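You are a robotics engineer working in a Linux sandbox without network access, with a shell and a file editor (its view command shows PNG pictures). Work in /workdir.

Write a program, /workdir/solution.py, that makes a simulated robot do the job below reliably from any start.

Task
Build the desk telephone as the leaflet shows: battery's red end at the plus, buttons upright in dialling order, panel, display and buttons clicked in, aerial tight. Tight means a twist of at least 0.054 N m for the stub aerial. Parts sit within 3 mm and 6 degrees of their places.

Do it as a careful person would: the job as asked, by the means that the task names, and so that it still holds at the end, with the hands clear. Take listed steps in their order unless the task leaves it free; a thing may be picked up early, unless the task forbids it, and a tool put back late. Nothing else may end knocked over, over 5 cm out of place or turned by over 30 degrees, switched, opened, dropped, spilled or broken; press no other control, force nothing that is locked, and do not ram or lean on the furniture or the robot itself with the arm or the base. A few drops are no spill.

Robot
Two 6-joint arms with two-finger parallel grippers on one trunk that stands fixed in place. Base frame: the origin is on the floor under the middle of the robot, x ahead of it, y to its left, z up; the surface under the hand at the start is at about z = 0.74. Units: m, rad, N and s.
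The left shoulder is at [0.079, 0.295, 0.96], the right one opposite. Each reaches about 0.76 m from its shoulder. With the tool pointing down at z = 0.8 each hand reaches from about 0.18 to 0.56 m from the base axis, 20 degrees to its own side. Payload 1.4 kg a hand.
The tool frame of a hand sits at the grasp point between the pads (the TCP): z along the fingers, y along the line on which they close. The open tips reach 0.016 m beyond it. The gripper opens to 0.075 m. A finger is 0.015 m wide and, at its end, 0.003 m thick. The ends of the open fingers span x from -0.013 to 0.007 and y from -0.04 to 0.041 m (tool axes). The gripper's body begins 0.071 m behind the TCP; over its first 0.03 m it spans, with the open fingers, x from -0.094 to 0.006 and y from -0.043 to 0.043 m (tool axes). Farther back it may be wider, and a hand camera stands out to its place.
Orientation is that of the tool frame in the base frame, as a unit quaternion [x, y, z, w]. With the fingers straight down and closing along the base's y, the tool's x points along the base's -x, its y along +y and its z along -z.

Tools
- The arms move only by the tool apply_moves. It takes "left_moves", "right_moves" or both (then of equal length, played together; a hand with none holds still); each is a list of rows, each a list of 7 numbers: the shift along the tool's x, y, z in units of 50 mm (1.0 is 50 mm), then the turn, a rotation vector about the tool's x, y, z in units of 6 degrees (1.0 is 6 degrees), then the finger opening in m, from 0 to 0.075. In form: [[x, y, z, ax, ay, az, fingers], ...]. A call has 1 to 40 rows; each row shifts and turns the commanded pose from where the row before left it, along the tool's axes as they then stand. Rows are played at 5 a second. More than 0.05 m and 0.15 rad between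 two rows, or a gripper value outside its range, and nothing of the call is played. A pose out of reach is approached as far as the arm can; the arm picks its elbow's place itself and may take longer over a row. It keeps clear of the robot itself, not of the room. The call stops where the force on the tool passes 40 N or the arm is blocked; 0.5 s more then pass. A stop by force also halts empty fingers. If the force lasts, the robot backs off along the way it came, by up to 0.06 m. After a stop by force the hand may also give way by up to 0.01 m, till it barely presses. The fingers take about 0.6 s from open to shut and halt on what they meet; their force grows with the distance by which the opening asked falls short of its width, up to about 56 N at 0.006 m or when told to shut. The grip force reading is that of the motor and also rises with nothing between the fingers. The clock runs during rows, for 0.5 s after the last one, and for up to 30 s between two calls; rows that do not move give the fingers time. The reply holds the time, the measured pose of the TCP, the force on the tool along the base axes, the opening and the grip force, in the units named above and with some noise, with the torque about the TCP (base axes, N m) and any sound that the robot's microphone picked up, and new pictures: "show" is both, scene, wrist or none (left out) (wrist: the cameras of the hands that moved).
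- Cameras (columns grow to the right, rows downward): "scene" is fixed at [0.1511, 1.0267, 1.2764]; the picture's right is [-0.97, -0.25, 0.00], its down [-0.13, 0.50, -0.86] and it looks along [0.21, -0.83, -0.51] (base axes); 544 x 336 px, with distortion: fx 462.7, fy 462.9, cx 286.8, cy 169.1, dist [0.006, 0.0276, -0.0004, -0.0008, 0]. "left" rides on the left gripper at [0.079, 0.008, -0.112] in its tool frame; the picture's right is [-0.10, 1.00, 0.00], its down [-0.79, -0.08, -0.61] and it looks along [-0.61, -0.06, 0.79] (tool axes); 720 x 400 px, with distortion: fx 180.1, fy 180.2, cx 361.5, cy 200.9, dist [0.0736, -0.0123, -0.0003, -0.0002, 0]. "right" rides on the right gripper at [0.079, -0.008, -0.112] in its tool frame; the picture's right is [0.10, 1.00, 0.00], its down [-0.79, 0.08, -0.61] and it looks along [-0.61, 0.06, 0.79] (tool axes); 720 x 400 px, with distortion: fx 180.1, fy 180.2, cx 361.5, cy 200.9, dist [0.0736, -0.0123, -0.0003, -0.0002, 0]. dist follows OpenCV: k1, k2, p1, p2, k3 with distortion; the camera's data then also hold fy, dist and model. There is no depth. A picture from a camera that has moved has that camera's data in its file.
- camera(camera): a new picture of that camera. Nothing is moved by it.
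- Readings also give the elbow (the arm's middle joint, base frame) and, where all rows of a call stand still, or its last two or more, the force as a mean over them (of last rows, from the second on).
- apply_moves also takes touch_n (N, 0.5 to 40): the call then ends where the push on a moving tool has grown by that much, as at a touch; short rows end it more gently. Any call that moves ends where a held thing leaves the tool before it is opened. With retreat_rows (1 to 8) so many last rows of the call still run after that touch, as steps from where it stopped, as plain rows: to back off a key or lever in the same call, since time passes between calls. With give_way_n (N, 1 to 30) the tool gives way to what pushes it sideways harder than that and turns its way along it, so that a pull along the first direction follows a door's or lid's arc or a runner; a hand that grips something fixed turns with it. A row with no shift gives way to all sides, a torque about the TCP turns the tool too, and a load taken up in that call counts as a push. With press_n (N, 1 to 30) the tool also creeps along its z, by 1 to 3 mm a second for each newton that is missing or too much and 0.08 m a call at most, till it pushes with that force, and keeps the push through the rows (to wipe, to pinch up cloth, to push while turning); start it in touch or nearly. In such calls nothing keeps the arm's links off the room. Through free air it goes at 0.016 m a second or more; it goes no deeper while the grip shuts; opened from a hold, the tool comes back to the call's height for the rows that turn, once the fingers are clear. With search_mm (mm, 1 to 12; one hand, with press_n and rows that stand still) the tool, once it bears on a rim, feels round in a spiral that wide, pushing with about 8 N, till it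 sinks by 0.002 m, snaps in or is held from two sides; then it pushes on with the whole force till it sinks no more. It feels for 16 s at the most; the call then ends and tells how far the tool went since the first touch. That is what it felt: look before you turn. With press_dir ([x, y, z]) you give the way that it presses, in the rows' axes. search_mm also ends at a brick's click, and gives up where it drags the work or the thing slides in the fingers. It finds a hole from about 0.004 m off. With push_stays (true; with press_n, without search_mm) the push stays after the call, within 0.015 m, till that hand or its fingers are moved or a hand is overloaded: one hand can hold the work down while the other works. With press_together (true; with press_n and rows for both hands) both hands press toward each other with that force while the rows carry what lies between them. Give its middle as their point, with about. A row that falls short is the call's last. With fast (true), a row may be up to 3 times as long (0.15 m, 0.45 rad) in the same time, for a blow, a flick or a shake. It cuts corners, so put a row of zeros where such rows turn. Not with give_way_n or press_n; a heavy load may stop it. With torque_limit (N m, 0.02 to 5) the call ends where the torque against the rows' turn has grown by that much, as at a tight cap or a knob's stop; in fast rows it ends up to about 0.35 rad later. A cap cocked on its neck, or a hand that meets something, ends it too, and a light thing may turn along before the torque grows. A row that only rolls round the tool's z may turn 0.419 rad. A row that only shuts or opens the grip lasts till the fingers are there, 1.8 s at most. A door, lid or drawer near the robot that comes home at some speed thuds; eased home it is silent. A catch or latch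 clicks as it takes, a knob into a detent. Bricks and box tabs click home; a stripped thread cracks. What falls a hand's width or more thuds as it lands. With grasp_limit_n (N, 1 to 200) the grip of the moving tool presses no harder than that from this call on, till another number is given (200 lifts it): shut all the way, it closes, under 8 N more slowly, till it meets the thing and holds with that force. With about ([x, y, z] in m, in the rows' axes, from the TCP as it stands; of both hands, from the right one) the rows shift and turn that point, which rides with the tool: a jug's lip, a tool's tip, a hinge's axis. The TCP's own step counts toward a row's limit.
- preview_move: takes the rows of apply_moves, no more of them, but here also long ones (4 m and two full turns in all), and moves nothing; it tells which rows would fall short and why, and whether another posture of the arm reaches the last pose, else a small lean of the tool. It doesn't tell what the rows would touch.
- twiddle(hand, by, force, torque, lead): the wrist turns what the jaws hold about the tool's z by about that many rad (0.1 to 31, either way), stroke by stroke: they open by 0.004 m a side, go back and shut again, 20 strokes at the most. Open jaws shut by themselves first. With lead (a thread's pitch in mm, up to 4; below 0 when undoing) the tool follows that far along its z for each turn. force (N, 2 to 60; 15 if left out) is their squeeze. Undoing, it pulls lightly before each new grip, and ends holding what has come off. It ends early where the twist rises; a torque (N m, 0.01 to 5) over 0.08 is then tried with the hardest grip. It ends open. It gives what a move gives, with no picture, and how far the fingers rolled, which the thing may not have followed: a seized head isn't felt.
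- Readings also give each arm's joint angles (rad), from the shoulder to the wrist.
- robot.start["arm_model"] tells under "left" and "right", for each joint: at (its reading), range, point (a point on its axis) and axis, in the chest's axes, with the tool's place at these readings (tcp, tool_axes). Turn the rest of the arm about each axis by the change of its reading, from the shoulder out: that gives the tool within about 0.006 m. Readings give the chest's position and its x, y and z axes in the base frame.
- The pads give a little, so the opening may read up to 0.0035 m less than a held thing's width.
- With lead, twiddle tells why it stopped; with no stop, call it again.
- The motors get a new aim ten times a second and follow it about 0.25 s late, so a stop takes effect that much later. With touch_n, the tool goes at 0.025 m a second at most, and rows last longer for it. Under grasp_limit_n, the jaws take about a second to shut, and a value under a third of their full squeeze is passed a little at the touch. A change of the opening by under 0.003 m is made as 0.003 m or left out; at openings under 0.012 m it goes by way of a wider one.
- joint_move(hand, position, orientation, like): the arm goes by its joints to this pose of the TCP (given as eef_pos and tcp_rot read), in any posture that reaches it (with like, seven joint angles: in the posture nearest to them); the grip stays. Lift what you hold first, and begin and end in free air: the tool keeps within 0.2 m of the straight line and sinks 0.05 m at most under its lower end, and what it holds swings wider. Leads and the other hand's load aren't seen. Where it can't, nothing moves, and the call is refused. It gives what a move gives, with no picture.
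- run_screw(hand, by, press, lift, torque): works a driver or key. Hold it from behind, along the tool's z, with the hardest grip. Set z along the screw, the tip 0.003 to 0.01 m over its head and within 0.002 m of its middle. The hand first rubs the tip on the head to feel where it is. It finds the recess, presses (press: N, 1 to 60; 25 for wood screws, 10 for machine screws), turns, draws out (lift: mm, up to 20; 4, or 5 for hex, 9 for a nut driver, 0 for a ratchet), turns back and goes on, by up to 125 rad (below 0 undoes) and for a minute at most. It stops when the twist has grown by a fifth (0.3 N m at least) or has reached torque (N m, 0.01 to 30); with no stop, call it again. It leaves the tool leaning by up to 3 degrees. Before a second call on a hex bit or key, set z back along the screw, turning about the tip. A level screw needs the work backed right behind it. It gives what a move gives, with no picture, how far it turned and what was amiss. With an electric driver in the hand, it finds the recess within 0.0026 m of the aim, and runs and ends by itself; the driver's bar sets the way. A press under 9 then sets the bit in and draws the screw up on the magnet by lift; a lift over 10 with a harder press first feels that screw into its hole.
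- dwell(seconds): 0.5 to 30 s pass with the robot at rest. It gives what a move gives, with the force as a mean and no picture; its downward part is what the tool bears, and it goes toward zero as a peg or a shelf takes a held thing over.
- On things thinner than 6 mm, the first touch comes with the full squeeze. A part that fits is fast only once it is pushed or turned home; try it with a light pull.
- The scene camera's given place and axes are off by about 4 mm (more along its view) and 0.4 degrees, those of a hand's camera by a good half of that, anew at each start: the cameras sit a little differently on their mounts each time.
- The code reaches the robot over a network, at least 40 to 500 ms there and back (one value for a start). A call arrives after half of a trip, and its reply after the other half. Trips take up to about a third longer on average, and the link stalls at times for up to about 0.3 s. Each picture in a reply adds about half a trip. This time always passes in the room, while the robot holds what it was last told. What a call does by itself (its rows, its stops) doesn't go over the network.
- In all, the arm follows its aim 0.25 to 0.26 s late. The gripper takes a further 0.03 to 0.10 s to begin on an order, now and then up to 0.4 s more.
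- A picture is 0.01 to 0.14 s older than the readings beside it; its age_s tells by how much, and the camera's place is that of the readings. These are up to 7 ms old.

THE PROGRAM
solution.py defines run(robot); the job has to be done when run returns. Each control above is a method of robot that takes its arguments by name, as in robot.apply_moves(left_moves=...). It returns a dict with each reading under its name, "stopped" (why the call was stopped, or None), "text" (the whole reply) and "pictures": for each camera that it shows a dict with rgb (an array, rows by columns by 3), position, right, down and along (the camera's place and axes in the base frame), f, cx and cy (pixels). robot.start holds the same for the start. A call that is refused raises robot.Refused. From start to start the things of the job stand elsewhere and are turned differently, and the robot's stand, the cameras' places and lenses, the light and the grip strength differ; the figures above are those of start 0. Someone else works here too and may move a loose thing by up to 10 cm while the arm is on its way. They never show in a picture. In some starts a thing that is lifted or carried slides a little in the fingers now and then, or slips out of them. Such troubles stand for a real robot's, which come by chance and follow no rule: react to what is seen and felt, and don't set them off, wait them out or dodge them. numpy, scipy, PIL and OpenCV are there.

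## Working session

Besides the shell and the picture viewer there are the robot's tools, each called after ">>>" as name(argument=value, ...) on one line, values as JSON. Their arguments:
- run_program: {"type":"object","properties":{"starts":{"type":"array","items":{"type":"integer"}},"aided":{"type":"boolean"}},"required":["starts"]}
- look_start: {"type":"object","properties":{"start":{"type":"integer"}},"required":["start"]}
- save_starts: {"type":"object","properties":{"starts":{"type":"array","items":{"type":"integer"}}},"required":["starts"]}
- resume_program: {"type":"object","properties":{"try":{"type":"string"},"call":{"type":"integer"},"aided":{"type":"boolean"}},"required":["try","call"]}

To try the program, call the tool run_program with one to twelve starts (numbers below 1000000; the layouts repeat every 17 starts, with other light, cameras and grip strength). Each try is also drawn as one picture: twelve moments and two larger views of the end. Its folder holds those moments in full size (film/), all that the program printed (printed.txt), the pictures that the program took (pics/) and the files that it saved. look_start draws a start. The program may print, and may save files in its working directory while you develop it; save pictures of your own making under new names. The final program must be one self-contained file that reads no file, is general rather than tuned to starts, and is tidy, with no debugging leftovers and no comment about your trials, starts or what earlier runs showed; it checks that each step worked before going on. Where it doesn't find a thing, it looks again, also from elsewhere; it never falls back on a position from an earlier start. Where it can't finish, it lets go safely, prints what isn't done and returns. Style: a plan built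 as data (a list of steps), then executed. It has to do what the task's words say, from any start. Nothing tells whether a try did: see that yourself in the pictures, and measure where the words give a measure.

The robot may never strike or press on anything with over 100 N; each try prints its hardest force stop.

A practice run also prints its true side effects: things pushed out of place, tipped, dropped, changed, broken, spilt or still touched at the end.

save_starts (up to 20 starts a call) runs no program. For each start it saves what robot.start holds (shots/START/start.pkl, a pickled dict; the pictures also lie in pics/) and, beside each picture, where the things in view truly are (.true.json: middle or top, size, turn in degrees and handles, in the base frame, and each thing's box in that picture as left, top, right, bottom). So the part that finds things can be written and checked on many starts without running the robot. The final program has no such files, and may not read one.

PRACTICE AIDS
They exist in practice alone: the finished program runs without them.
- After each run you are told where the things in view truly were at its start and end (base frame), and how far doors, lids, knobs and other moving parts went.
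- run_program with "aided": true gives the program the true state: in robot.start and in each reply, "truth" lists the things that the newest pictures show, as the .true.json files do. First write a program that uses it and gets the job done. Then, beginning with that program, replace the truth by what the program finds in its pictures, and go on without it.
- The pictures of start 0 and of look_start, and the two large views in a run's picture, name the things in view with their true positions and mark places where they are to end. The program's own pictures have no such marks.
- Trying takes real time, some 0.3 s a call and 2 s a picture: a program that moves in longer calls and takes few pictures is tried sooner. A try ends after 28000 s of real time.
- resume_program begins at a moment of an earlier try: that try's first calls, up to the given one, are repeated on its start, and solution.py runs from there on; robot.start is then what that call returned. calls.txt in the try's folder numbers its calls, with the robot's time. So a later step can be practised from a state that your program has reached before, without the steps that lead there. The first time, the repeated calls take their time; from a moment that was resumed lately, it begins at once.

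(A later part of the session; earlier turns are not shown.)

```bash
cd /workdir; cat src/f_calib.py src/g_parts.py src/i_room.py
```

```text
# ---------------------------------------------------------------- where an arm truly is

class Calibration:
    """Learns from located pictures how an arm's true pose departs from its readings.

    Every link may sit a little askew and every joint gives under the weight beyond it. What is left
    over in the last picture is taken to hold for postures near that picture's.
    """

    noise = spread(0.6, 0.12)

    def __init__(self, chain):
        self.chain = chain
        self.pivots = np.vstack([chain.points, chain.tool[:3, 3]])
        links = [spread(15, 1.0)] + [spread(1.5, 0.25) for _ in range(5)] + [spread(4, 0.5)]
        for link, axis in zip(links, chain.axes):
            link[3:, 3:] += np.outer(axis, axis) * (2.5 * DEG) ** 2
        self.prior = block_diag(*links, np.diag(np.full(6, 0.02 ** 2)))
        self.values, self.covariance = np.zeros(len(self.prior)), self.prior
        self.sightings = []
        self.left_over = np.zeros(6), self.noise, chain.home

    def model(self, q, derive=True):
        """The tool's poses for the postures q (n by 6), and their derivatives by the values."""
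        chain = self.chain
        frames = np.array(chain.links(q)[1:])
        places = np.einsum("jnab,jb->jna", frames[..., :3, :3], chain.points) + frames[..., :3, 3]
        axes = np.einsum("jnab,jb->jna", frames[..., :3, :3], chain.axes)
        hand = frames[5, :, :3, :3] @ (chain.wrist + chain.tool[:3, 3]) / 2 + frames[5, :, :3, 3]
        loads = np.array([sum(np.einsum("na,na->n", np.cross(mass - places[j], -UP), axes[j])
                              for mass in (places[2], places[3], hand)[np.clip(j - 1, 0, 2):]) for j in range(6)])
        F, stages = np.tile(np.eye(4), (len(q), 1, 1)), []
        for j, (pivot, error) in enumerate(zip(self.pivots, self.values[:42].reshape(7, 6))):
            stages.append((F[:, :3, :3], F[:, :3, :3] @ (pivot + error[:3]) + F[:, :3, 3]))
            F = F @ pose(pivot + error[:3], rotation(error[3:])) @ shift(*-pivot)
            if j < 6:
                F = F @ turns_about(chain.axes[j], pivot, q[:, j] - chain.home[j] + self.values[42 + j] * loads[j])
        T = F @ chain.tool
        if not derive:
            return T
        J = np.zeros((len(q), 6, len(self.values)))
        for j, (turn, place) in enumerate(stages):
            J[:, :3, 6 * j:6 * j + 3] = J[:, 3:, 6 * j + 3:6 * j + 6] = turn
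            J[:, :3, 6 * j + 3:6 * j + 6] = np.cross(turn, (T[:, :3, 3] - place)[:, :, None], axis=1)
            if j < 6:
                J[:, :, 42 + j] = J[:, :, 6 * j + 3:6 * j + 6] @ chain.axes[j] * loads[j][:, None]
        return T, J

    def truth(self, read):
        """The true pose of the tool for a pose that is read, and its covariance."""
        q = self.chain.solve(read)[0]
        T, J = (item[0] for item in self.model(q[None]))
        rest, doubt, posture = self.left_over
        near = np.exp(-np.linalg.norm(q - posture) / 0.5)
        return nudge(T, near * rest), J @ self.covariance @ J.T + near ** 2 * doubt + (1.1 - near ** 2) * self.noise

    def reading(self, T):
        """The pose that is read when the tool truly is at T."""
        read = T
        for _ in range(4):
            read = read @ inverse(self.truth(read)[0]) @ T
        return read

    def postures(self, T):
        """Roughly the joint angles that take the tool to many true poses, and their room as in Chain.solve."""
        q, room = self.chain.solve(T)
        near = room > -0.35
        if near.any():
            read = self.chain.forward(q[near]) @ np.linalg.inv(self.model(q[near], False)) @ T[near]
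            q[near], room[near] = self.chain.solve(read)
        return q, room

    def move_tool(self, change):
        """Takes in that the tool lies elsewhere on the hand than the sightings so far assumed."""
        self.sightings = [(q, T @ change, weight) for q, T, weight in self.sightings]
        self.fit()

    def learn(self, read, T, information):
        """Takes in that the tool was seen at T, as surely as the information matrix says."""
        weight = np.linalg.solve(np.eye(6) + information @ self.noise, information)
        self.sightings.append((self.chain.solve(read)[0], T, (weight + weight.T) / 2))
        self.fit()

    def fit(self):
        postures, seen, weights = map(np.array, zip(*self.sightings))
        stiffness = np.linalg.inv(self.prior)
        for step in range(4):
            poses, J = self.model(postures)
            errors = np.c_[seen[:, :3, 3] - poses[:, :3, 3],
                           Rotation.from_matrix(seen[:, :3, :3] @ poses[:, :3, :3].transpose(0, 2, 1)).as_rotvec()]
            misfit = np.einsum("na,nab,nb->n", errors, weights, errors)
            trusted = J.transpose(0, 2, 1) @ (weights / (1 + (step > 0) * misfit / 25)[:, None, None])
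            if step < 3:
                self.covariance = np.linalg.inv(stiffness + (trusted @ J).sum(0))
                self.values += self.covariance @ (np.einsum("nka,na->k", trusted, errors) - stiffness @ self.values)
        self.chain.narrow((self.values[:36].reshape(6, 6)[:, 3:] * self.chain.axes).sum(1))
        gain = self.noise @ weights[-1]
        self.left_over = gain @ errors[-1], self.noise - gain @ self.noise, postures[-1]


# ---------------------------------------------------------------- the parts (mm; origin at the bottom's middle)

MAT_TOP, MAT_THICKNESS = 0.746, 0.006
KEYS = {name: (-50 + 32 * column, 14 - 27 * row)
        for row, names in enumerate([["1", "2", "3", "call"], "456", "789", "*0#"])
        for column, name in enumerate(names)}


def mat_shape():
    shape = Shape(8.0)
    shape.box(-174.6, 174.6, -429.8, 429.8, -6, 0, edges=False)
    shape.loop(rectangle(0, 0, 349.2, 859.6), 0, (0, 1), (1, 0), ROUND, 0.5)
    shape.loop(rectangle(0, 0, 349.2, 859.6), -6, (0, -1), (1, 0), ROUND, 0.2)
    shape.loop(rectangle(0, 0, 336.2, 846.6), 0, (0, 1), (0, 1), LINE)
    return shape.done()


def base_shape():
    shape = Shape()
    shape.loop(rectangle(0, 0, 190, 180), 24, (0, 1), (1, 0))
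    shape.loop(rectangle(0, 0, 190, 180), 0, (1, 0), (1, 0), weight=0.1)
    for x, y in rectangle(0, 0, 190, 180):
        shape.edge((x, y, 0), (x, y, 24), (x, 0, 0), (0, y, 0))
    shape.loop(rectangle(29, 0, 125.5, 173.5), 24, (0, 1), (-1, 0))
    shape.loop(rectangle(29, 0, 125.5, 173.5), 5, (0, 1), (-1, 0), HOLLOW, 0.5)
    shape.ring(29, 0, 125.5, 173.5, 3.2, 0, 24)
    shape.box(-95, 95, -90, 90, 0, 5, edges=False)
    shape.box(-95, -34, -90, 90, 0, 16, edges=False)
    shape.box(-95, -34, -33.8, 33.8, 0, 24, edges=False)
    for y in (-59, 59):
        shape.pocket(-66, y, 45.4, 45.4, 24, 2.5)
        shape.loop(rectangle(-66, y, 45.4, 45.4), 16, (0, 1), (-1, 0), HOLLOW, 0.5)
        shape.ring(-66, y, 45.4, 45.4, 3, 0, 21.5)
        shape.ring(-66, y, 50.4, 50.4, 3.7, 0, 24)
    shape.mark(rectangle(2, -42, 52, 38), 9)
    shape.loop(rectangle(2, -42, 47, 33), 7.9, (-1, 1), (-1, 1))
    shape.mark(rectangle(58, -42, 44, 44), 9)
    shape.mark(circle(58, -42, 19.4, 32), 9)
    for x, y in itertools.product((-13, 71), (23, 65)):
        shape.lathe(x, y, [(4, 5), (4, 9)], foot=0)
    for x in (-14, 72):
        shape.lathe(x, 44, [(2, 5), (2, 14), (0.8, 16)], sides=12, foot=0)
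    return shape.done()


def panel_shape():
    shape = Shape()
    shape.loop(rectangle(0, 0, 132, 180), 14, (0, 1), (1, 0))
    shape.loop(rectangle(0, 0, 132, 180), 4.4, (1, 0), (1, 0), weight=0.3)
    shape.box(-62, 62, -86, 86, 0, 4.4, edges=False)
    shape.box(-66, 66, -90, 90, 4.4, 7, edges=False)
    for x, y in KEYS.values():
        shape.pocket(x, y, 20.6, 14.6, 14, 1.2)
        shape.loop(rectangle(x, y, 20.6, 14.6), 7, (0, 1), (-1, 0), HOLLOW, 0.5)
    for y0, y1 in ((-90, -74.3), (-59.7, -47.3), (-32.7, -20.3), (-5.7, 6.7), (21.3, 90)):
        shape.box(-66, 66, y0, y1, 7, 13, edges=False)
    for x0, x1, y1 in ((-66, -60.3, 22), (-39.7, -28.3, 22), (-7.7, 3.7, 22), (24.3, 35.7, 22), (56.3, 66, 22),
                       (35, 57, 6.7)):
        shape.box(x0, x1, -90, y1, 7, 13, edges=False)
    shape.loop(rectangle(-14, 60, 88, 40), 24, (0, 1), (1, 0))
    shape.loop(rectangle(-14, 60, 88, 40), 14, (0, 1), (1, 0), HOLLOW, 0.5)
    shape.pocket(-14, 60, 80.7, 32.7, 24, 1.3)
    shape.loop(rectangle(-14, 60, 80.7, 32.7), 14, (0, 1), (-1, 0), HOLLOW, 0.5)
    shape.ring(-14, 60, 80.7, 32.7, 3.6, 13, 22.9)
    shape.lathe(50, 74, [(3, 13), (3, 20), (2, 21)], sides=12, foot=0)
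    return shape.done()


def battery_shape():
    shape = Shape(2.0)
    shape.box(-23, 23, -16, 16, 0, 12, foot=0.3)
    shape.edge((8.3, -16, 12), (8.3, 16, 12), UP, UP)
    return shape.done()


def speaker_shape():
    shape = Shape(2.0)
    shape.lathe(0, 0, [(18, 0), (18, 3.7)], sides=24, foot=0.5)
    shape.lathe(0, 0, [(11, 3.7), (11, 14)], sides=20, foot=0.1)
    return shape.done()


def board_shape():
    shape = Shape()
    shape.box(-50, 50, -28, 28, 0, 1.6, foot=0.3)
    shape.box(-17, 17, -14, 14, 1.6, 10.6, foot=0.1)
    for x in (-43, 43):
        shape.mark(circle(x, 0, 2.7, 8), 1.6, 0.7)
    return shape.done()


def display_shape():
    shape = Shape()
    shape.box(-40, 40, -16, 16, 0, 18, foot=0.3)
    shape.mark(rectangle(0, 3.8, 72.7, 20.3), 18)
    shape.mark(rectangle(0, -10.3, 31.7, 3.3), 18)
    return shape.done()


def button_shape():
    shape = Shape(1.5)
    shape.box(-10, 10, -7, 7, 0, 17)
    return shape.done()


def aerial_shape():
    shape = Shape(2.0)
    shape.lathe(0, 0, [(9.2, 0), (9.2, 14)], sides=20)
    shape.lathe(0, 0, [(7.1, 14), (6.5, 67)], sides=20, foot=0)
    return shape.done()


def handset_shape():
    shape = Shape()
    for y in (-59, 59):
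        shape.rounded(-22.1, 22.1, y - 22.1, y + 22.1, 0, 27, 4.9, foot=0.3)
    shape.rounded(-19, 19, -76.2, 76.2, 19.6, 36, 5.9)
    return shape.done()


def rails_shape():
    shape = Shape()
    shape.box(-50, 50, -28, 28, -8, 0)
    return shape.done()


def spot_shape():
    shape = Shape()
    shape.box(-1, 1, -1, 1, -1, 0)
    return shape.done()


def seat(x, y, z):
    return shift(x * MM, y * MM, z * MM)


def grips(tip, closing, width, pitches, cost=0.0, back=0.0, floor=-99.0):
    """Ways to hold a part, each as (the tool's pose in the part's frame, the width between the fingers, a cost).

    The fingertips lie round the point `tip`, drawn `back` along the fingers and kept above `floor`, and close along
    the part's axis `closing`. At pitch 0 they come from above; a greater pitch leans the hand toward its camera.
    """
    down = {"x": spin("z", 90), "y": spin("z", 0), "z": spin("x", 90)}[closing] @ spin("y", 180)
    return [(seat(*tip[:2], max(tip[2], floor + 6.4 * abs(np.sin(pitch * DEG)))) @ down @ spin("z", flip)
             @ spin("y", -pitch) @ shift(z=-TIP - back * MM), width * MM, cost) for flip in (0, 180) for pitch in pitches]


class Kind:
    """What parts of one sort have in common.

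    `paint` lists patches (middle and size, in mm) with their tint, and `sides` the ways they may lie, each with the
    height where their outline is crispest. Turned about their upright by one of the `twins` (degrees), they are as
    before. They may be let go on the mat while they still lean by `slack` degrees.
    """

    def __init__(self, shape, ways, paint=(), sides=(), twins=(0,), slack=0):
        self.shape, self.sides = shape, sides
        ways = [(tool, width, cost) for tool, width, cost in ways
                if shape.distance(apply(tool, hand_points(75)[1])).min() > 0.008
                and (not width or shape.distance(apply(tool, hand_points(round(width / MM))[0])).min() > 0)]
        self.tools, self.widths, self.costs = map(np.array, zip(*ways))
        self.twins = np.array([spin("z", degrees) for degrees in twins])
        self.paint = [((middle + grid(*[(-0.5, 0, 0.5)] * 3) * size) * MM, tint) for middle, size, tint in paint]
        tips = self.tools @ shift(z=TIP)
        between = np.linalg.inv(tips)[:, None] @ tips
        tilts = np.degrees(np.arccos(np.clip(between[..., 2, 2], -1, 1)))
        tilts[(between[..., 1, 1] < 0.999) | (abs(between[..., :3, 3]).max(-1) > 0.002) | (tilts > slack + 1)] = np.inf
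        self.neighbours, self.tilts = np.argsort(tilts)[:, :5], np.sort(tilts)[:, :5]


LEANS, ALL_ROUND, UPRIGHT = range(-30, 41, 10), range(-180, 180, 10), np.eye(4)
MAT = mat_shape()
BASE = Kind(base_shape(), grips((-64.4, 0, 12), "x", 61.3, LEANS, 0.3) + grips((93.4, 0, 10), "x", 3.3, LEANS, 0.2)
            + grips((0, 88.4, 10), "y", 3.3, LEANS) + grips((0, -88.4, 11), "y", 3.3, LEANS),
            [((0, 0, 15), (160, 150, 0), PALE)], [(UPRIGHT, 24)])
PANEL = Kind(panel_shape(), grips((-8, 60, 16.5), "y", 40, LEANS, floor=15)
             + grips((28.2, 60, 16.5), "x", 3.6, LEANS, 0.5, floor=15),
             [((0, 0, 14), (110, 160, 0), DARK)], [(UPRIGHT, 14)])
BATTERY = Kind(battery_shape(), grips((0, 0, 6.5), "y", 32, LEANS) + grips((0, 0, 6.5), "x", 46, LEANS, 0.1),
               [((-7, 0, 12), (26, 25, 0), GREEN), ((16, 0, 12), (8, 24, 0), RED)], [(UPRIGHT, 12)], slack=10)
SPEAKER = Kind(speaker_shape(), grips((0, 0, 7), "y", 22, LEANS, floor=5),
               [((0, 0, 14), (10, 10, 0), OTHER), ((0, 0, 4), (22, 22, 0), OTHER)], [(UPRIGHT, 3)], range(0, 360, 15), 10)
BOARD = Kind(board_shape(), grips((0, 0, 5.3), "y", 28, LEANS, floor=3.8)
             + grips((0, 0, 5), "x", 34, LEANS, 0.05, floor=3)
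             + [way for side in (-1, 1) for way in grips((side * 10, 0, 5.3), "y", 28, (30, 40), 0.25, floor=3.8)
                + grips((0, side * 7, 5), "x", 34, (30, 40), 0.25, floor=3)],
             [((side * 35, 0, 1.6), (20, 44, 0), GREEN) for side in (-1, 1)], [(shift(z=0.008), 9), (UPRIGHT, 3)],
             slack=10)
DISPLAY = Kind(display_shape(), grips((0, 0, 12.5), "y", 32, LEANS, floor=11.7),
               [((0, 4, 18), (60, 12, 0), PALE)] + [((side * 28, -11, 18), (14, 4, 0), DARK) for side in (-1, 1)],
               [(UPRIGHT, 17)], slack=10)
BUTTON = Kind(button_shape(), grips((0, 0, 8.5), "x", 20, ALL_ROUND, 0.0, 1.5)
              + grips((0, 0, 8.5), "y", 14, ALL_ROUND, 0.05, 1.5) + grips((0, 0, 8.5), "z", 17, ALL_ROUND, 0.1, 1.5),
              [((0, 0, 8.5), (16, 10, 13), BRIGHT)], [(UPRIGHT, 17), (spin("x", 90), 14), (spin("y", 90), 20)], slack=20)
AERIAL = Kind(aerial_shape(), grips((0, 0, 35), "x", 13.6, [0]) + grips((0, 0, 38), "x", 13.6, [-55, -45, 45, 55])
              + grips((0, 0, 32), "x", 13.8, [-125, -110, -90, -70, 70, 90, 110, 125], 0.0, -3.0),
              [((0, 0, 34), (6, 6, 58), DARK)], [(spin("x", 92.5), 9), (UPRIGHT, 9)], range(0, 360, 15))
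HANDSET = Kind(handset_shape(), [way for y, width in ((0, 38), (-20, 38), (20, 38), (-50, 44.2), (50, 44.2))
                                 for way in grips((0, y, 14), "x", width, LEANS, abs(y) / 60, floor=13)],
               [((0, 0, 36), (24, 140, 0), PALE)], [(UPRIGHT, 29)], (0, 180))
CASED = Kind(BASE.shape.joined(PANEL.shape, seat(29, 0, 19.8)), grips((-91.8, 59, 18), "x", 6.3, [0]),
             [((-64, 0, 24), (50, 160, 0), PALE), ((29, 0, 34), (120, 160, 0), DARK)], [(UPRIGHT, 29)])
SPOT = Kind(spot_shape(), grips((0, 0, 0), "y", 0, LEANS, floor=0), twins=range(0, 180, 15))


class Part(Body):
    """A part with its `seat` in the base's frame, which it enters `depth` (mm) before it is home.

    One that clicks in has a `spot` to press on and needs about that `push` (N). A loose one is `perched` on other
    things, or else lies `raised` so far over the mat; one that has `fallen` may be anywhere. `misses` counts the
    pictures in a row that have not borne it out, `fumbles` the times that the fingers have failed to take it, and
    `screwed` how far (rad) it is screwed on.
    """

    def __init__(self, name, kind, place=None, depth=0, spot=None, push=0):
        super().__init__(kind.shape, None)
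        self.name, self.kind, self.seat, self.depth, self.spot, self.push = name, kind, place, depth * MM, spot, push
        self.fitted, self.perched, self.raised, self.leeway = False, False, 0.0, None
        self.misses, self.fumbles, self.screwed, self.last_seen, self.fallen = 0, 0, 0.0, None, False
        self.forget_sign()

    def forget_sign(self):
        """Drops the `evidence` for what is written on a button and which way round, and the `margins` that it gives."""
        self.evidence, self.margins = np.zeros((len(KEYS), 4)), (0, 0)

    def lose(self, near):
        """Forgets where the part is and how it lies, but for a point that it should be near."""
        self.T, self.last_seen, self.misses = None, near, 0
        self.fallen |= self.perched
        self.forget_sign()

    def trust(self, within):
        """Lets the part count as a landmark that lies `within` so many mm of where it is believed."""
        A = lever(pose(self.middle), self.T)
        self.leeway = A @ spread(within, within * MM / max(self.shape.radius, 0.03) / DEG) @ A.T


def all_parts():
    parts = [Part("base", BASE), Part("speaker", SPEAKER, seat(58, -42, 5), 4),
             Part("battery", BATTERY, seat(2, -42, 5), 4), Part("board", BOARD, seat(29, 44, 9), 7),
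             Part("panel", PANEL, seat(29, 0, 19.8), 4.4, seat(-2, 0.5, 14), 24),
             Part("display", DISPLAY, seat(15, 60, 33.8), 10, seat(0, 0, 18), 24),
             Part("aerial", AERIAL, seat(79, 74, 35.3), 5.5), Part("handset", HANDSET, seat(-66, 0, 16), 8)]
    parts += [Part("button " + key, BUTTON, seat(29 + x, y, 26.8), 7, seat(0, 0, 17), 13)
              for key, (x, y) in KEYS.items()]
    return {part.name: part for part in parts}


# ---------------------------------------------------------------- keeping clear of things

STAND = 0.16, 0.857  # how far ahead and how high the robot's own platform reaches


class Relief:
    """How high things stand over each millimetre of the table, also with every thing grown sideways."""

    size = np.array([1100, 1500])
    growths = {"exact": 0, "fine": 2, "coarse": 11, "links": 45}

    def __init__(self, mat, bodies, columns=()):
        self.origin = mat.T[:2, 3] - [0.6, 0.75]
        ahead, left = np.ix_(*(self.origin[k] + np.arange(self.size[k]) * MM for k in (0, 1)))
        x, y = ahead - mat.T[0, 3], left - mat.T[1, 3]
        table = np.where((abs(x) < 0.175) & (abs(y) < 0.43), MAT_TOP, MAT_TOP - MAT_THICKNESS)
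        leaflet = np.clip((x - 0.21) * 1.75, 0, 0.28) * (abs(y) < 0.22)
        wall, clutter, stand = 2.0 * (y < -0.565), 0.12 * (y > 0.58), 0.12 * ((ahead < STAND[0]) & (abs(left) < 0.44))
        heights = (table + leaflet + wall + clutter + stand).astype(np.float32)
        outlines = [apply(body.T, corners) for body in bodies for corners in body.shape.corners] + list(columns)
        for corners in sorted(outlines, key=lambda points: points[:, 2].max()):
            cv2.fillConvexPoly(heights, cv2.convexHull(np.array(self.cells(corners)[::-1], np.int32).T.copy()),
                               float(corners[:, 2].max()))
        self.maps = {name: cv2.dilate(heights, np.ones((2 * grow + 1,) * 2, np.uint8))
                     for name, grow in self.growths.items()}

    def cells(self, points):
        return tuple(np.clip(np.rint((points[..., k] - self.origin[k]) / MM), 0, self.size[k] - 1).astype(np.int32)
                     for k in (0, 1))

    def over(self, name, poses, points):
        """For each pose, the least height of the points (given in its axes) over what is below them."""
        placed = (points.astype(np.float32) @ poses[:, :3, :3].transpose(0, 2, 1).astype(np.float32)
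                  + poses[:, None, :3, 3].astype(np.float32))
        return (placed[..., 2] - self.maps[name][self.cells(placed)]).min(1)

    def links_clear(self, chain, q):
        frames, spots = chain.links(q), chain.points
        least = [self.over("links", frames[link], np.array(points)) for link, points in (
            (3, np.linspace(spots[2], spots[3], 5)), (4, [spots[3], 2 * spots[4] - chain.wrist]),
            (6, [chain.wrist, (2 * chain.wrist + chain.tool[:3, 3]) / 3]))]
        return np.min(least, axis=0) - 0.045

    def clearance(self, arm, tools, q, opening, fine=True):
        """How high each of the tool's poses keeps the arm over everything, less the margins its bulkier parts need."""
        fingers, body = hand_points(round(opening / MM))
        read = arm.chain.forward(q)
        corners = body @ read[:, :3, :3].transpose(0, 2, 1) + read[:, None, :3, 3]
        off_stand = np.linalg.norm(np.maximum(corners[..., ::2] - STAND, 0), axis=-1).min(1) - 0.02
        return np.min([self.over("fine" if fine else "coarse", tools, fingers), self.over("coarse", tools, body) - 0.004,
                       self.links_clear(arm.chain, q), off_stand], axis=0)
```

```bash
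cd /workdir; cat src/j_world.py src/k_find.py
```

```text
# ---------------------------------------------------------------- what is where

BORNE_OUT = 0.38  # the share of a thing's edges that a picture shows at the least where the thing truly is


def blueness(view):
    return view.blue * 300


def laid_flat(shape, T):
    """T set down on the mat, on the side that is nearest to being the lowest."""
    axis = np.argmax(abs(T[2, :3]))
    upward = T[:3, axis] * np.sign(T[2, axis])
    if shape is AERIAL.shape and axis < 2:
        upward = unit(UP - T[2, 2] * T[:3, 2]) - np.tan(2.5 * DEG) * T[:3, 2]
    turn = rotation(unit(np.cross(upward, UP)) * angle_between(upward, UP) * DEG) @ T[:3, :3]
    middle = apply(T, shape.middle)
    return pose(np.r_[(middle - turn @ shape.middle)[:2], MAT_TOP - (shape.hull @ turn[2]).min()], turn)


class World:
    """The mat, the parts and the arms, all in a frame that is tied to the mat."""

    def __init__(self, robot):
        self.robot, self.sounds = robot, Sounds()
        self.arms = {side: Arm(robot, side, self.sounds) for side in ("left", "right")}
        self.parts = all_parts()
        self.phone = self.parts["base"]
        self.mat = Body(MAT, shift(0.48, 0.03, MAT_TOP))
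        self.fixtures = []
        self.daring = 0  # by how many steps the margins for grips are cut

    def find_mat(self, arm, picture, read):
        """Finds the mat in a hand's picture from high above."""
        view = View(picture)
        view.blocked = gripper_mask(view, read, arm.width)
        self.mat.T = shift(*-overlap(view, self.mat, spread([120, 120, 1], 0.1))[:2]) @ self.mat.T
        for _ in range(2):
            self.mat.T = shift(*(view.T - self.locate(arm, picture, read, False).T)[:2, 3]) @ self.mat.T

    def find_fingers(self, arm, views):
        """Learns how the hand's camera sits on the gripper, from pictures of the open fingers."""
        views = [view.from_hand(arm.mount) for view in views]
        trials = [Body(gripper(round(OPEN / MM)), shift(*guess * MM), spread(3, 0.25)) for guess in grid(*[(-4, 0, 4)] * 3)]
        fingers = max(trials, key=lambda trial: adjust(views, [trial], (4, 3, 2, 1.5, 1), believed={trial: np.eye(4)})[0][0])
        arm.mount = inverse(fingers.T) @ arm.mount
        arm.calibration.move_tool(fingers.T)

    def lying(self, but=()):
        """The parts that are known to lie on the table."""
        held = [arm.held for arm in self.arms.values()]
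        return [part for part in self.parts.values()
                if part.T is not None and not part.fitted and part not in held and part not in but]

    def other(self, arm):
        return self.arms["left" if arm.side == "right" else "right"]

    def join(self, part):
        """Lets a part that is home count as one with the phone."""
        part.T, part.fitted = self.phone.T @ part.seat, True
        self.phone.shape = self.phone.shape.joined(part.shape, part.seat)
        self.sounds.clear()
        if part.kind is PANEL:
            self.phone.kind = CASED

    def missing(self):
        return [part for part in self.parts.values() if part.T is None]

    def relief(self, arm, but=()):
        """What stands in an arm's way while the other one is at rest, and wherever a lost part may be."""
        columns = [apply(RESTS[self.other(arm).side], hand_points(75)[1] * 1.3) + UP] if arm else []
        for part in self.missing():
            if part.last_seen is not None:
                outline = circle(*part.last_seen[:2], 0.11 + part.shape.radius)
                floor = np.clip(part.last_seen[2] - part.shape.middle[2], MAT_TOP, MAT_TOP + 0.04)
                columns.append(np.c_[outline, np.full(len(outline), floor + max(0.02, part.shape.high[2]))])
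        return Relief(self.mat, self.lying(but) + self.fixtures, columns)

    def locate(self, arm, picture, read, learn=True):
        """Works out from the mat and the parts where a hand's picture was taken, and lets the arm learn from that."""
        view = View(picture)
        view.source = arm, picture, read
        tool, doubt = arm.calibration.truth(read)
        expected = view.T = tool @ arm.mount
        A = lever(tool, view.T)
        view.blocked = gripper_mask(view, tool, arm.width)
        view.blockers = self.lying() + ([Body(arm.held.shape, tool @ arm.hold)] if arm.held else [])
        view.doubt = 4 * A @ doubt @ A.T + spread(2, 0.3)
        if np.trace(doubt[3:, 3:]) > (0.5 * DEG) ** 2:
            view.T = nudge(view.T, overlap(view, self.mat, view.doubt / 2))
        adjust([view], [self.mat], (4, 3, 2), blueness, {view: expected})
        adjust([view], [self.mat], (2, 1.5, 1, 1), believed={view: expected})
        view.mat_tone = arm.mat_tone = self.mat_tone(view, arm.mat_tone)
        phone = self.sight_parts(view, expected)
        fitted = view.T
        if learn:
            information = np.linalg.inv(view.sure) - np.linalg.inv(view.doubt)
            unbiased = nudge(view.T, np.linalg.solve(information + np.linalg.inv(spread(100, 20)),
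                                                     np.linalg.solve(view.doubt, gap(view.T, expected))))
            arm.calibration.learn(read, unbiased @ inverse(arm.mount), A.T @ information @ A)
            view.T = arm.calibration.truth(read)[0] @ arm.mount
        if phone:
            self.phone.T, self.phone.leeway = view.T @ inverse(fitted) @ phone.T, phone.sure
        view.doubt = None
        return view

    def locate_anew(self, sources):
        """Locates earlier pictures once more, from the beginning and with the parts that are now known."""
        for arm in self.arms.values():
            arm.calibration = Calibration(arm.chain)
        return [self.locate(*source) for source in sources]

    def mat_tone(self, view, before):
        """The colour that the mat has in a picture, or the one that it had `before` if little of it shows."""
        points = apply(self.mat.T, grid(np.arange(-0.16, 0.17, 0.01), np.arange(-0.42, 0.43, 0.01), [0]))
        points = points[view.shows(points)]
        points = points[np.argsort(np.linalg.norm(points - view.T[:3, 3], axis=1))[:1200]][None]
        if points.shape[1] < 20:
            return before
        blue = view.sample(points, view.blue)[0]
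        return np.median(view.sample(points, view.tones)[0, blue >= 0.6 * np.percentile(blue, 90)], axis=0)

    def sight_parts(self, view, expected):
        """Fits a picture to the mat and the parts nearby at once, and notes in `view.support` how well it bears out
        those that it shows. Returns the phone as seen, or None if that doesn't show."""
        marks = {part: Body(part.shape, part.T, part.leeway) for part in self.lying()
                 if np.linalg.norm(part.middle - view.T[:3, 3]) < 0.27 + part.shape.radius
                 and (part is not self.phone or angle_between(view.T[:3, 3] - part.middle, UP) < 78)}
        trial, phone = copy.copy(view), marks.get(self.phone)
        trial.blockers = [marks.get(body, body) for body in view.blockers]
        if phone:
            planar = np.diag([1.0, 1, 0, 0, 0, 1])
            phone.T = laid_flat(phone.shape, phone.T)
            phone.doubt = planar @ phone.doubt @ planar + spread(0.3, [0.15, 0.15, 0.1])
        believed = {trial: expected, **{body: body.T for body in marks.values()}}
        shifts = grid(np.arange(-3, 4), np.arange(-8, 9), [0], [0], [0], [0]) * MM
        scores = -(shifts @ np.linalg.inv(view.sure + spread(1.5, 5)) * shifts).sum(1)
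        scores += sum(agreement([trial], body, shifts, 8)[0] for body in marks.values() if body is not phone)
        trial.T = nudge(trial.T, -shifts[scores.argmax()])
        if phone:
            change, gain, amount = snap([trial], phone, 7)
            A = lever(view.T, phone.T)
            likely = change @ np.linalg.solve(phone.doubt + A @ view.sure @ A.T, change) < 12
            if amount > 60 and gain > 0.03 and (likely or gain * amount > 25):
                phone.T = nudge(phone.T, change)
                phone.doubt = phone.doubt + spread([5, 5, 0], [0, 0, 3]) * (not likely)
        supports, amounts = adjust([trial], [*marks.values(), self.mat], (2, 2, 1.5, 1, 1), believed=believed)
        view.support = {part: support for part, support, amount in zip(marks, supports, amounts)
                        if amount > (60 if part is self.phone else 16)}
        note('      seen mat %.2f' % supports[-1], (shifts[scores.argmax()][:2] / MM), 'cam', mmdeg(gap(trial.T, expected)), ' '.join('%s:%d' % (p.name.split()[-1][:4], 100 * v) for p, v in view.support.items()), phone and mmdeg(gap(phone.T, believed[phone]))[[0, 1, 5]])  #D
        view.T, view.sure = trial.T, trial.sure
        return phone if view.support.get(self.phone, 0) > BORNE_OUT else None

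    def look(self, arm, free=True):
        """Takes and locates a picture, reads the buttons in it and notes which parts it does not bear out.

        Only a hand that is `free` of anything fixed learns from it.
        """
        for rest in (1, 3, 3):
            before = arm.read
            arm.command([], rest, show="wrist")
            if not apart(arm.read, before, 3, 1.5):
                break
        if free:
            arm.mend_aim()
        view = self.locate(arm, arm.reply["pictures"][arm.side], arm.read, free)
        for part, support in view.support.items():
            part.misses = 0 if support > BORNE_OUT else part.misses + 1
            if part.kind is BUTTON and support > BORNE_OUT and part.margins[1] < 3 * CERTAIN:
                read_button(view, part)
        return view

    def resting(self, part):
        """The ways in which a part may rest about where it is believed: on other things, on the mat, aslant on the
        mat's edge or beside it. Also returns by how much (mm) their heights are in doubt."""
        if part.perched:
            return [part.T], 1.5
        shape, T = part.shape, shift(z=part.raised) @ laid_flat(part.shape, part.T)
        middle = apply(T, shape.middle) - self.mat.T[:3, 3]
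        beyond = abs(middle[:2]) - MAT.high[:2]
        outward = np.eye(3)[beyond.argmax()] * np.sign(middle)
        reaches = (apply(T, shape.hull) - self.mat.T[:3, 3]) @ outward - MAT.high[beyond.argmax()]
        if beyond.max() < -0.008 or reaches.max() < 0.003:
            return [T], 0.4
        edge = self.mat.T[:3, 3] + middle * [1, 1, 0] - outward * beyond.max()
        slant = np.cross(UP, outward) * np.arcsin(min(0.5, MAT_THICKNESS / reaches.max()))
        aslant = pose(edge, rotation(slant)) @ shift(*-edge) @ T
        aslant = shift(*(apply(T, shape.middle) - apply(aslant, shape.middle))[:2]) @ aslant
        ways = (T, beyond.max() < 0.004), (aslant, reaches.min() < 0), (shift(z=-MAT_THICKNESS) @ T, reaches.min() > -0.004)
        return [way for way, possible in ways if possible], 2.0

    def refit(self, part, views, reach=6, as_before=False):
        """Fits a lying part to the pictures, near where it is believed and, if `as_before`, resting as it did.
        Returns how well they bear it out."""
        ways, give = ([part.T], 0.4) if as_before else self.resting(part)
        radius, fits = part.shape.radius / MM, []
        for part.T in ways:
            part.T = nudge(part.T, snap(views, part, reach + 3 * (give > 1.5))[0])
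            A = lever(pose(part.middle), part.T)
            part.doubt = A @ spread([4, 4, give], [60 * give / radius, 60 * give / radius, 200 / radius]) @ A.T
            fits.append((adjust(views, [part], (2, 2, 1.5, 1, 1))[0][0], part.T))
        (support, part.T), part.doubt = max(fits, key=lambda fit: fit[0]), None
        part.trust(1)
        return support

    def travel(self, arm, goal):
        """Takes the hand, with what it holds, over everything else to a pose in free air."""
        arm.mend_aim()
        relief, start, routes = self.relief(arm), arm.T, []
        outward = unit((start[:3, 3] + goal[:3, 3] - 2 * arm.chain.points[0]) * [1, 1, 0])
        load = apply(arm.hold, arm.held.shape.points[::4]) if arm.held else None
        lowest = min(start[2, 3], goal[2, 3])
        for inward, rise in sorted(itertools.product((0, 0.03, 0.08), (0, 0.015, 0.03, 0.05, 0.08, 0.12, 0.17)), key=sum):
            tops = [shift(*-inward * outward[:2], max(0, lowest + rise - T[2, 3])) @ T for T in (start, goal)]
            corners = np.array([start, *map(arm.within_reach, tops), goal])
            q, room = arm.calibration.postures(corners)
            if room[1:3].min() < -0.02 or room[3] < -0.1 or inward and corners[1:3, 0, 3].min() < 0.24:
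                continue
            legs = [np.linspace(a, b, 2 + int(abs(b - a).max() / 0.04)) for a, b in zip(q, q[1:])]
            tools = arm.calibration.model(legs[1], False)
            free = relief.clearance(arm, tools, legs[1], max(arm.opening, arm.width), False).min()
            if arm.held:
                free = min(free, relief.over("coarse", tools, load).min())
            routes.append((max(free, -0.2), legs))
            if free > 0.012:
                break
        if not routes:
            raise Trouble(f"the {arm.side} arm can't get there")
        aims = []
        for leg in max(routes, key=lambda route: route[0])[1]:
            if abs(leg[-1] - leg[0]).max() > 0.003:
                aims += spaced(arm.chain.forward(leg)) + [arm.chain.forward(leg[-1])]
        arm.command(aims + [arm.calibration.reading(goal)])


def spaced(poses):
    """Some of a close sequence of poses, the last among them, about a row apart."""
    lengths = np.cumsum([0] + [max(np.linalg.norm(step[:3]) / 0.04, np.linalg.norm(step[3:]) / 0.12)
                               for step in map(gap, poses[1:], poses)])
    marks = np.linspace(0, lengths[-1], 2 + int(lengths[-1]))[1:]
    index = np.clip(np.searchsorted(lengths, marks), 1, len(poses) - 1)
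    return [nudge(poses[k], gap(poses[k], poses[k - 1]) * (mark - lengths[k]) / (lengths[k] - lengths[k - 1]))
            for mark, k in zip(marks, index)]


# ---------------------------------------------------------------- finding parts in pictures

class Overhead:
    """Pictures laid over each other on a level plane, as maps of tints and of edges in cells of 2 mm."""

    cell = 2 * MM

    def __init__(self, views, low, high, height):
        self.low, self.size = low, np.array([fft.next_fast_len(int(n / 4)) * 4 for n in (high - low) / self.cell + 4])
        xs, ys = (low[k] + (np.arange(self.size[k] // 4) * 4 + 1.5) * self.cell for k in (0, 1))
        points = grid(xs, ys, [height]).reshape(len(xs), len(ys), 3)
        fine, coarse = tuple(self.size[::-1] * 2), tuple(self.size[::-1])
        total, weights = 0.0, 1e-3
        for view in views:
            pixels = cv2.resize(view.project(points).astype(np.float32), fine)
            clear = cv2.remap(1 - view.blocked, pixels, None, cv2.INTER_NEAREST)
            sight = view.T[:3, 3] - points
            weight = cv2.resize((0.04 * sight[..., 2] / np.linalg.norm(sight, axis=2) ** 3).astype(np.float32) ** 2, coarse)
            weight *= cv2.resize(cv2.erode(clear, np.ones((5, 5))), coarse, interpolation=cv2.INTER_NEAREST)
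            tones = cv2.remap(view.tones, pixels, None, cv2.INTER_LINEAR)
            dx, dy = (cv2.Sobel(tones, -1, *order, scale=1 / 8) for order in ((0, 1), (1, 0)))
            xx, xy, yy = (cv2.transform(product, np.ones((1, 3))) for product in (dx * dx, dx * dy, dy * dy))
            edges = np.dstack([xx - yy, 2 * xy]) / (xx + yy + 0.003)[..., None]
            edges, tones = (cv2.resize(image, coarse, interpolation=cv2.INTER_AREA) for image in (edges, tones))
            total, weights = total + np.dstack([view.tints(tones), edges]) * weight[..., None], weights + weight
        self.spectra = fft.rfft2(np.moveaxis(total / weights[..., None], 2, 0).astype(np.float32))

    def sweep(self, channel, points, weights):
        """For every cell, the weighted sum of a map at points round it."""
        kernel = np.zeros(self.size, np.float32)
        np.add.at(kernel, tuple(np.rint(-points[:, :2].T / self.cell).astype(int) % self.size[:, None]), weights)
        return self.spectra[channel] * fft.rfft2(kernel)

    def match(self, kind, side, height):
        """For every cell, how well a part lying on that side has its middle there, and the yaw at which it does."""
        centred = side @ shift(*-kind.shape.middle)
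        corners = apply(centred, kind.shape.hull)[:, :2]
        corners = corners[ConvexHull(corners).vertices]
        outline, normals = [], []
        for a, b in zip(corners, np.roll(corners, -1, axis=0)):
            count = int(round(np.linalg.norm(b - a) / MM))
            outline += [(*a + (b - a) * (k + 0.5) / count, 0) for k in range(count)]
            normals += [np.arctan2(*(b - a)[::-1]) + np.pi / 2] * count
        if kind in (BASE, PANEL):
            level = abs(kind.shape.points[:, 2] - height * MM) < MM
            outline = apply(centred, kind.shape.points[level])
            normals = np.arctan2(*kind.shape.tangents[level, 1::-1].T) + np.pi / 2
        steps = 1 if len(kind.twins) > 2 and side[2, 2] > 0.5 else int(np.pi * kind.shape.radius / 0.004) * 2
        best, yaws = np.zeros(self.size), np.zeros(self.size)
        for yaw in np.arange((steps + 1) // 2 if kind in (BUTTON, AERIAL, HANDSET, BOARD) else steps) * 360 / steps:
            turn, doubled = spin("z", yaw), 2 * (np.array(normals) + yaw * DEG)
            edges = sum(self.sweep(-2 + k, apply(turn, outline), wave(doubled) / len(outline))
                        for k, wave in enumerate((np.cos, np.sin)))
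            tints = sum(self.sweep(tint, apply(turn @ centred, points), 1 / len(points) / len(kind.paint))
                        for points, tint in kind.paint)
            score = fft.irfft2(edges, self.size) * fft.irfft2(tints, self.size) ** 2
            yaws[score > best], best = yaw, np.maximum(score, best)
        return best, yaws


def nearest(views, point, count):
    """The pictures that show a point from nearest."""
    views = [view for view in views if view.shows(point[None])[0]]
    return sorted(views, key=lambda view: np.linalg.norm(view.T[:3, 3] - point))[:count]


def in_sight(view, part, points):
    """Which of a part's points a picture shows, with nothing else in front of them."""
    points = apply(part.T, points)
    return view.shows(points) & ~view.hidden(points, [part])


def painted(part, views):
    """How well the pictures show a part's tints."""
    shares = []
    for points, tint in part.kind.paint:
        found = np.concatenate([[]] + [view.tints(view.sample(apply(part.T, points)[None], view.tones)[0])
                                       [in_sight(view, part, points), tint] for view in views])
        shares += [found.mean()] if len(found) else []
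    return np.mean(shares) if shares else 0.0


def covered(bodies, points, margin=0.005):
    """Which points lie within the outline of one of the bodies, seen from above, or within a margin round it."""
    inside = np.zeros(len(points), bool)
    for body in bodies:
        planes = ConvexHull(apply(body.T, body.shape.hull)[:, :2]).equations
        inside |= (points[:, :2] @ planes[:, :2].T + planes[:, 2]).max(1) < margin
    return inside


class Finder:
    """Searches a stretch of the table, as some pictures show it, for parts that are not yet accounted for.

    They may lie on any of the `floors` (mm over the mat). A find has to be in sight in at least so many pictures
    (`sightings`) and to have a `convincing` merit.
    """

    floors, sightings, convincing = (0,), 0.5, 0.25

    def __init__(self, world, views, middle=None, span=1.0):
        self.world, self.views = world, views
        centre = world.mat.T[:2, 3]
        middle = centre if middle is None else middle[:2]
        self.low = np.maximum(middle - span, centre - MAT.high[:2] - 0.04)
        self.high = np.minimum(middle + span, centre + MAT.high[:2] + 0.06)
        self.overheads = {}

    def overhead(self, height):
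        if height not in self.overheads:
            self.overheads[height] = Overhead(self.views, self.low - 0.05, self.high + 0.05, MAT_TOP + height * MM)
        return self.overheads[height]

    def possible(self, kind, places):
        """At which places (x, y) the middle of a missing part may be."""
        return ~covered(self.world.lying() + self.world.fixtures * (kind is not BOARD), places)

    def candidates(self, kind, count):
        """The places that look most like a kind's middle, with the yaw for each of its sides and that likeness."""
        matches = np.array([[self.overhead(floor + height).match(kind, side, height) for side, height in kind.sides]
                            for floor in self.floors])
        scores, yaws = matches[:, :, 0], np.take_along_axis(matches[:, :, 1], matches[:, :, 0].argmax(0)[None], 0)[0]
        ahead = self.low[0] - 0.05 + np.arange(scores.shape[2]) * Overhead.cell - self.world.mat.T[0, 3]
        score = scores.max((0, 1)) * (1 - 0.5 * ramp(abs(ahead), 0.18, 0.2))[:, None]
        cells = np.argwhere((score > 0.06) & (score == cv2.dilate(score, np.ones((11, 11)))))
        places = self.low - 0.05 + cells * Overhead.cell
        free = ((places > self.low) & (places < self.high)).all(1) & self.possible(kind, places)
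        order = [k for k in np.argsort(-score[tuple(cells.T)]) if free[k]][:count]
        return [(places[k], yaws[:, cells[k, 0], cells[k, 1]], score[tuple(cells[k])]) for k in order]

    def trials(self, kind, place, yaws, views):
        """Parts of a kind, posed in the ways in which one may lie at a place."""
        turns = {BASE: (0, 90, 180, 270), BUTTON: (0, 90), PANEL: (0, 180), AERIAL: (0, 180)}.get(kind, (0,))
        for ((side, _), yaw), turn in itertools.product(zip(kind.sides, yaws), turns):
            trial = Part("", kind)
            trial.T, trial.raised = flat_pose(*place, 0, yaw + turn) @ side @ shift(*-kind.shape.middle), side[2, 3]
            yield trial

    def spot(self, place):
        return np.r_[place, MAT_TOP + 0.01 + self.floors[-1] * MM]

    def examine(self, kind, place, yaws):
        """The best fit of a kind about a place, with its merit."""
        views, fits = nearest(self.views, self.spot(place), 4), [(0.0, None)]
        for view in views:
            view.blockers = self.world.lying()
        for trial in self.trials(kind, place, yaws, views):
            support = self.world.refit(trial, views, 22 if kind is BASE else 5)
            if sum(in_sight(view, trial, kind.paint[0][0]).mean() for view in views) > self.sightings:
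                fits.append((support * painted(trial, views), trial))
        return max(fits, key=lambda fit: fit[0])

    def finds(self, kind, count):
        """The convincing fits, with their merits, where so many parts of a kind are missing."""
        candidates = self.candidates(kind, count + 3 + count // 2)
        fits = [self.examine(kind, place, yaws) for place, yaws, _ in candidates]
        note(type(self).__name__, ' '.join('%.2f/%.2f' % (c[2], f[0]) for c, f in zip(candidates, fits)))  #D
        fits = [(merit * likeness ** 0.3, trial) for (merit, trial), (*_, likeness) in zip(fits, candidates)]
        return [(merit, trial, self) for merit, trial in fits if merit > self.convincing]


class HeapFinder(Finder):
    """Searches for parts that have fallen on the phone or on other parts."""

    floors, sightings, convincing = (8, 20, 30, 38), 1.2, 0.33

    def relief(self):
        return Relief(self.world.mat, self.world.lying())

    def possible(self, kind, places):
        possible = covered(self.world.lying(), places, kind.shape.radius)
        for part in self.world.parts.values():
            if part.kind is kind and part.T is not None:
                T = self.world.phone.T @ part.seat if part.fitted else part.T
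                possible &= np.linalg.norm(places - apply(T, kind.shape.middle)[:2], axis=1) > 0.008
        return possible

    def perch(self, shape, T):
        """A pose that is laid down, and tipped till the shape rests on what is below it."""
        T = laid_flat(shape, T)
        foot = np.r_[apply(T, shape.middle)[:2], MAT_TOP]
        bulk = apply(T, grid(*(np.linspace(a + 2 * MM, b - 2 * MM, 3 + int((b - a) / 0.007))
                               for a, b in zip(shape.low, shape.high))))
        sole = bulk[bulk[:, 2] < MAT_TOP + 0.004]
        slopes = grid(*[np.linspace(-1, 1, 17) * min(0.8, 0.04 / shape.radius)] * 2, [0])
        rises = (self.relief.maps["exact"][self.relief.cells(sole)] - MAT_TOP - slopes @ (sole - foot).T).max(1)
        best = np.argmin(rises + MM * np.linalg.norm(slopes, axis=1))
        tip = unit(np.cross(slopes[best], UP)) * np.arctan(np.linalg.norm(slopes[best]))
        return pose(foot + rises[best] * UP, rotation(tip)) @ shift(*-foot) @ T

    def trials(self, kind, place, yaws, views):
        steps = np.arange(-6, 7, 1.5) * MM
        changes = grid(steps, steps, steps[1::2], [0], [0], steps[2:7:2] / kind.shape.radius)
        for trial in super().trials(kind, place, yaws, views):
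            guesses = []
            for offset in grid(*[(-0.005, 0, 0.005)] * 2):
                body = Body(kind.shape, self.perch(kind.shape, shift(*offset) @ trial.T))
                scores, amount = agreement(views, body, changes, 8)
                change = lever(pose(body.middle), body.T) @ changes[scores.argmax()]
                guesses.append((scores.max() / (amount + 10), nudge(body.T, change)))
            for _, T in sorted(guesses, key=lambda guess: -guess[0])[:3]:
                other = Part("", kind)
                other.T, other.perched = T, True
                yield other
```

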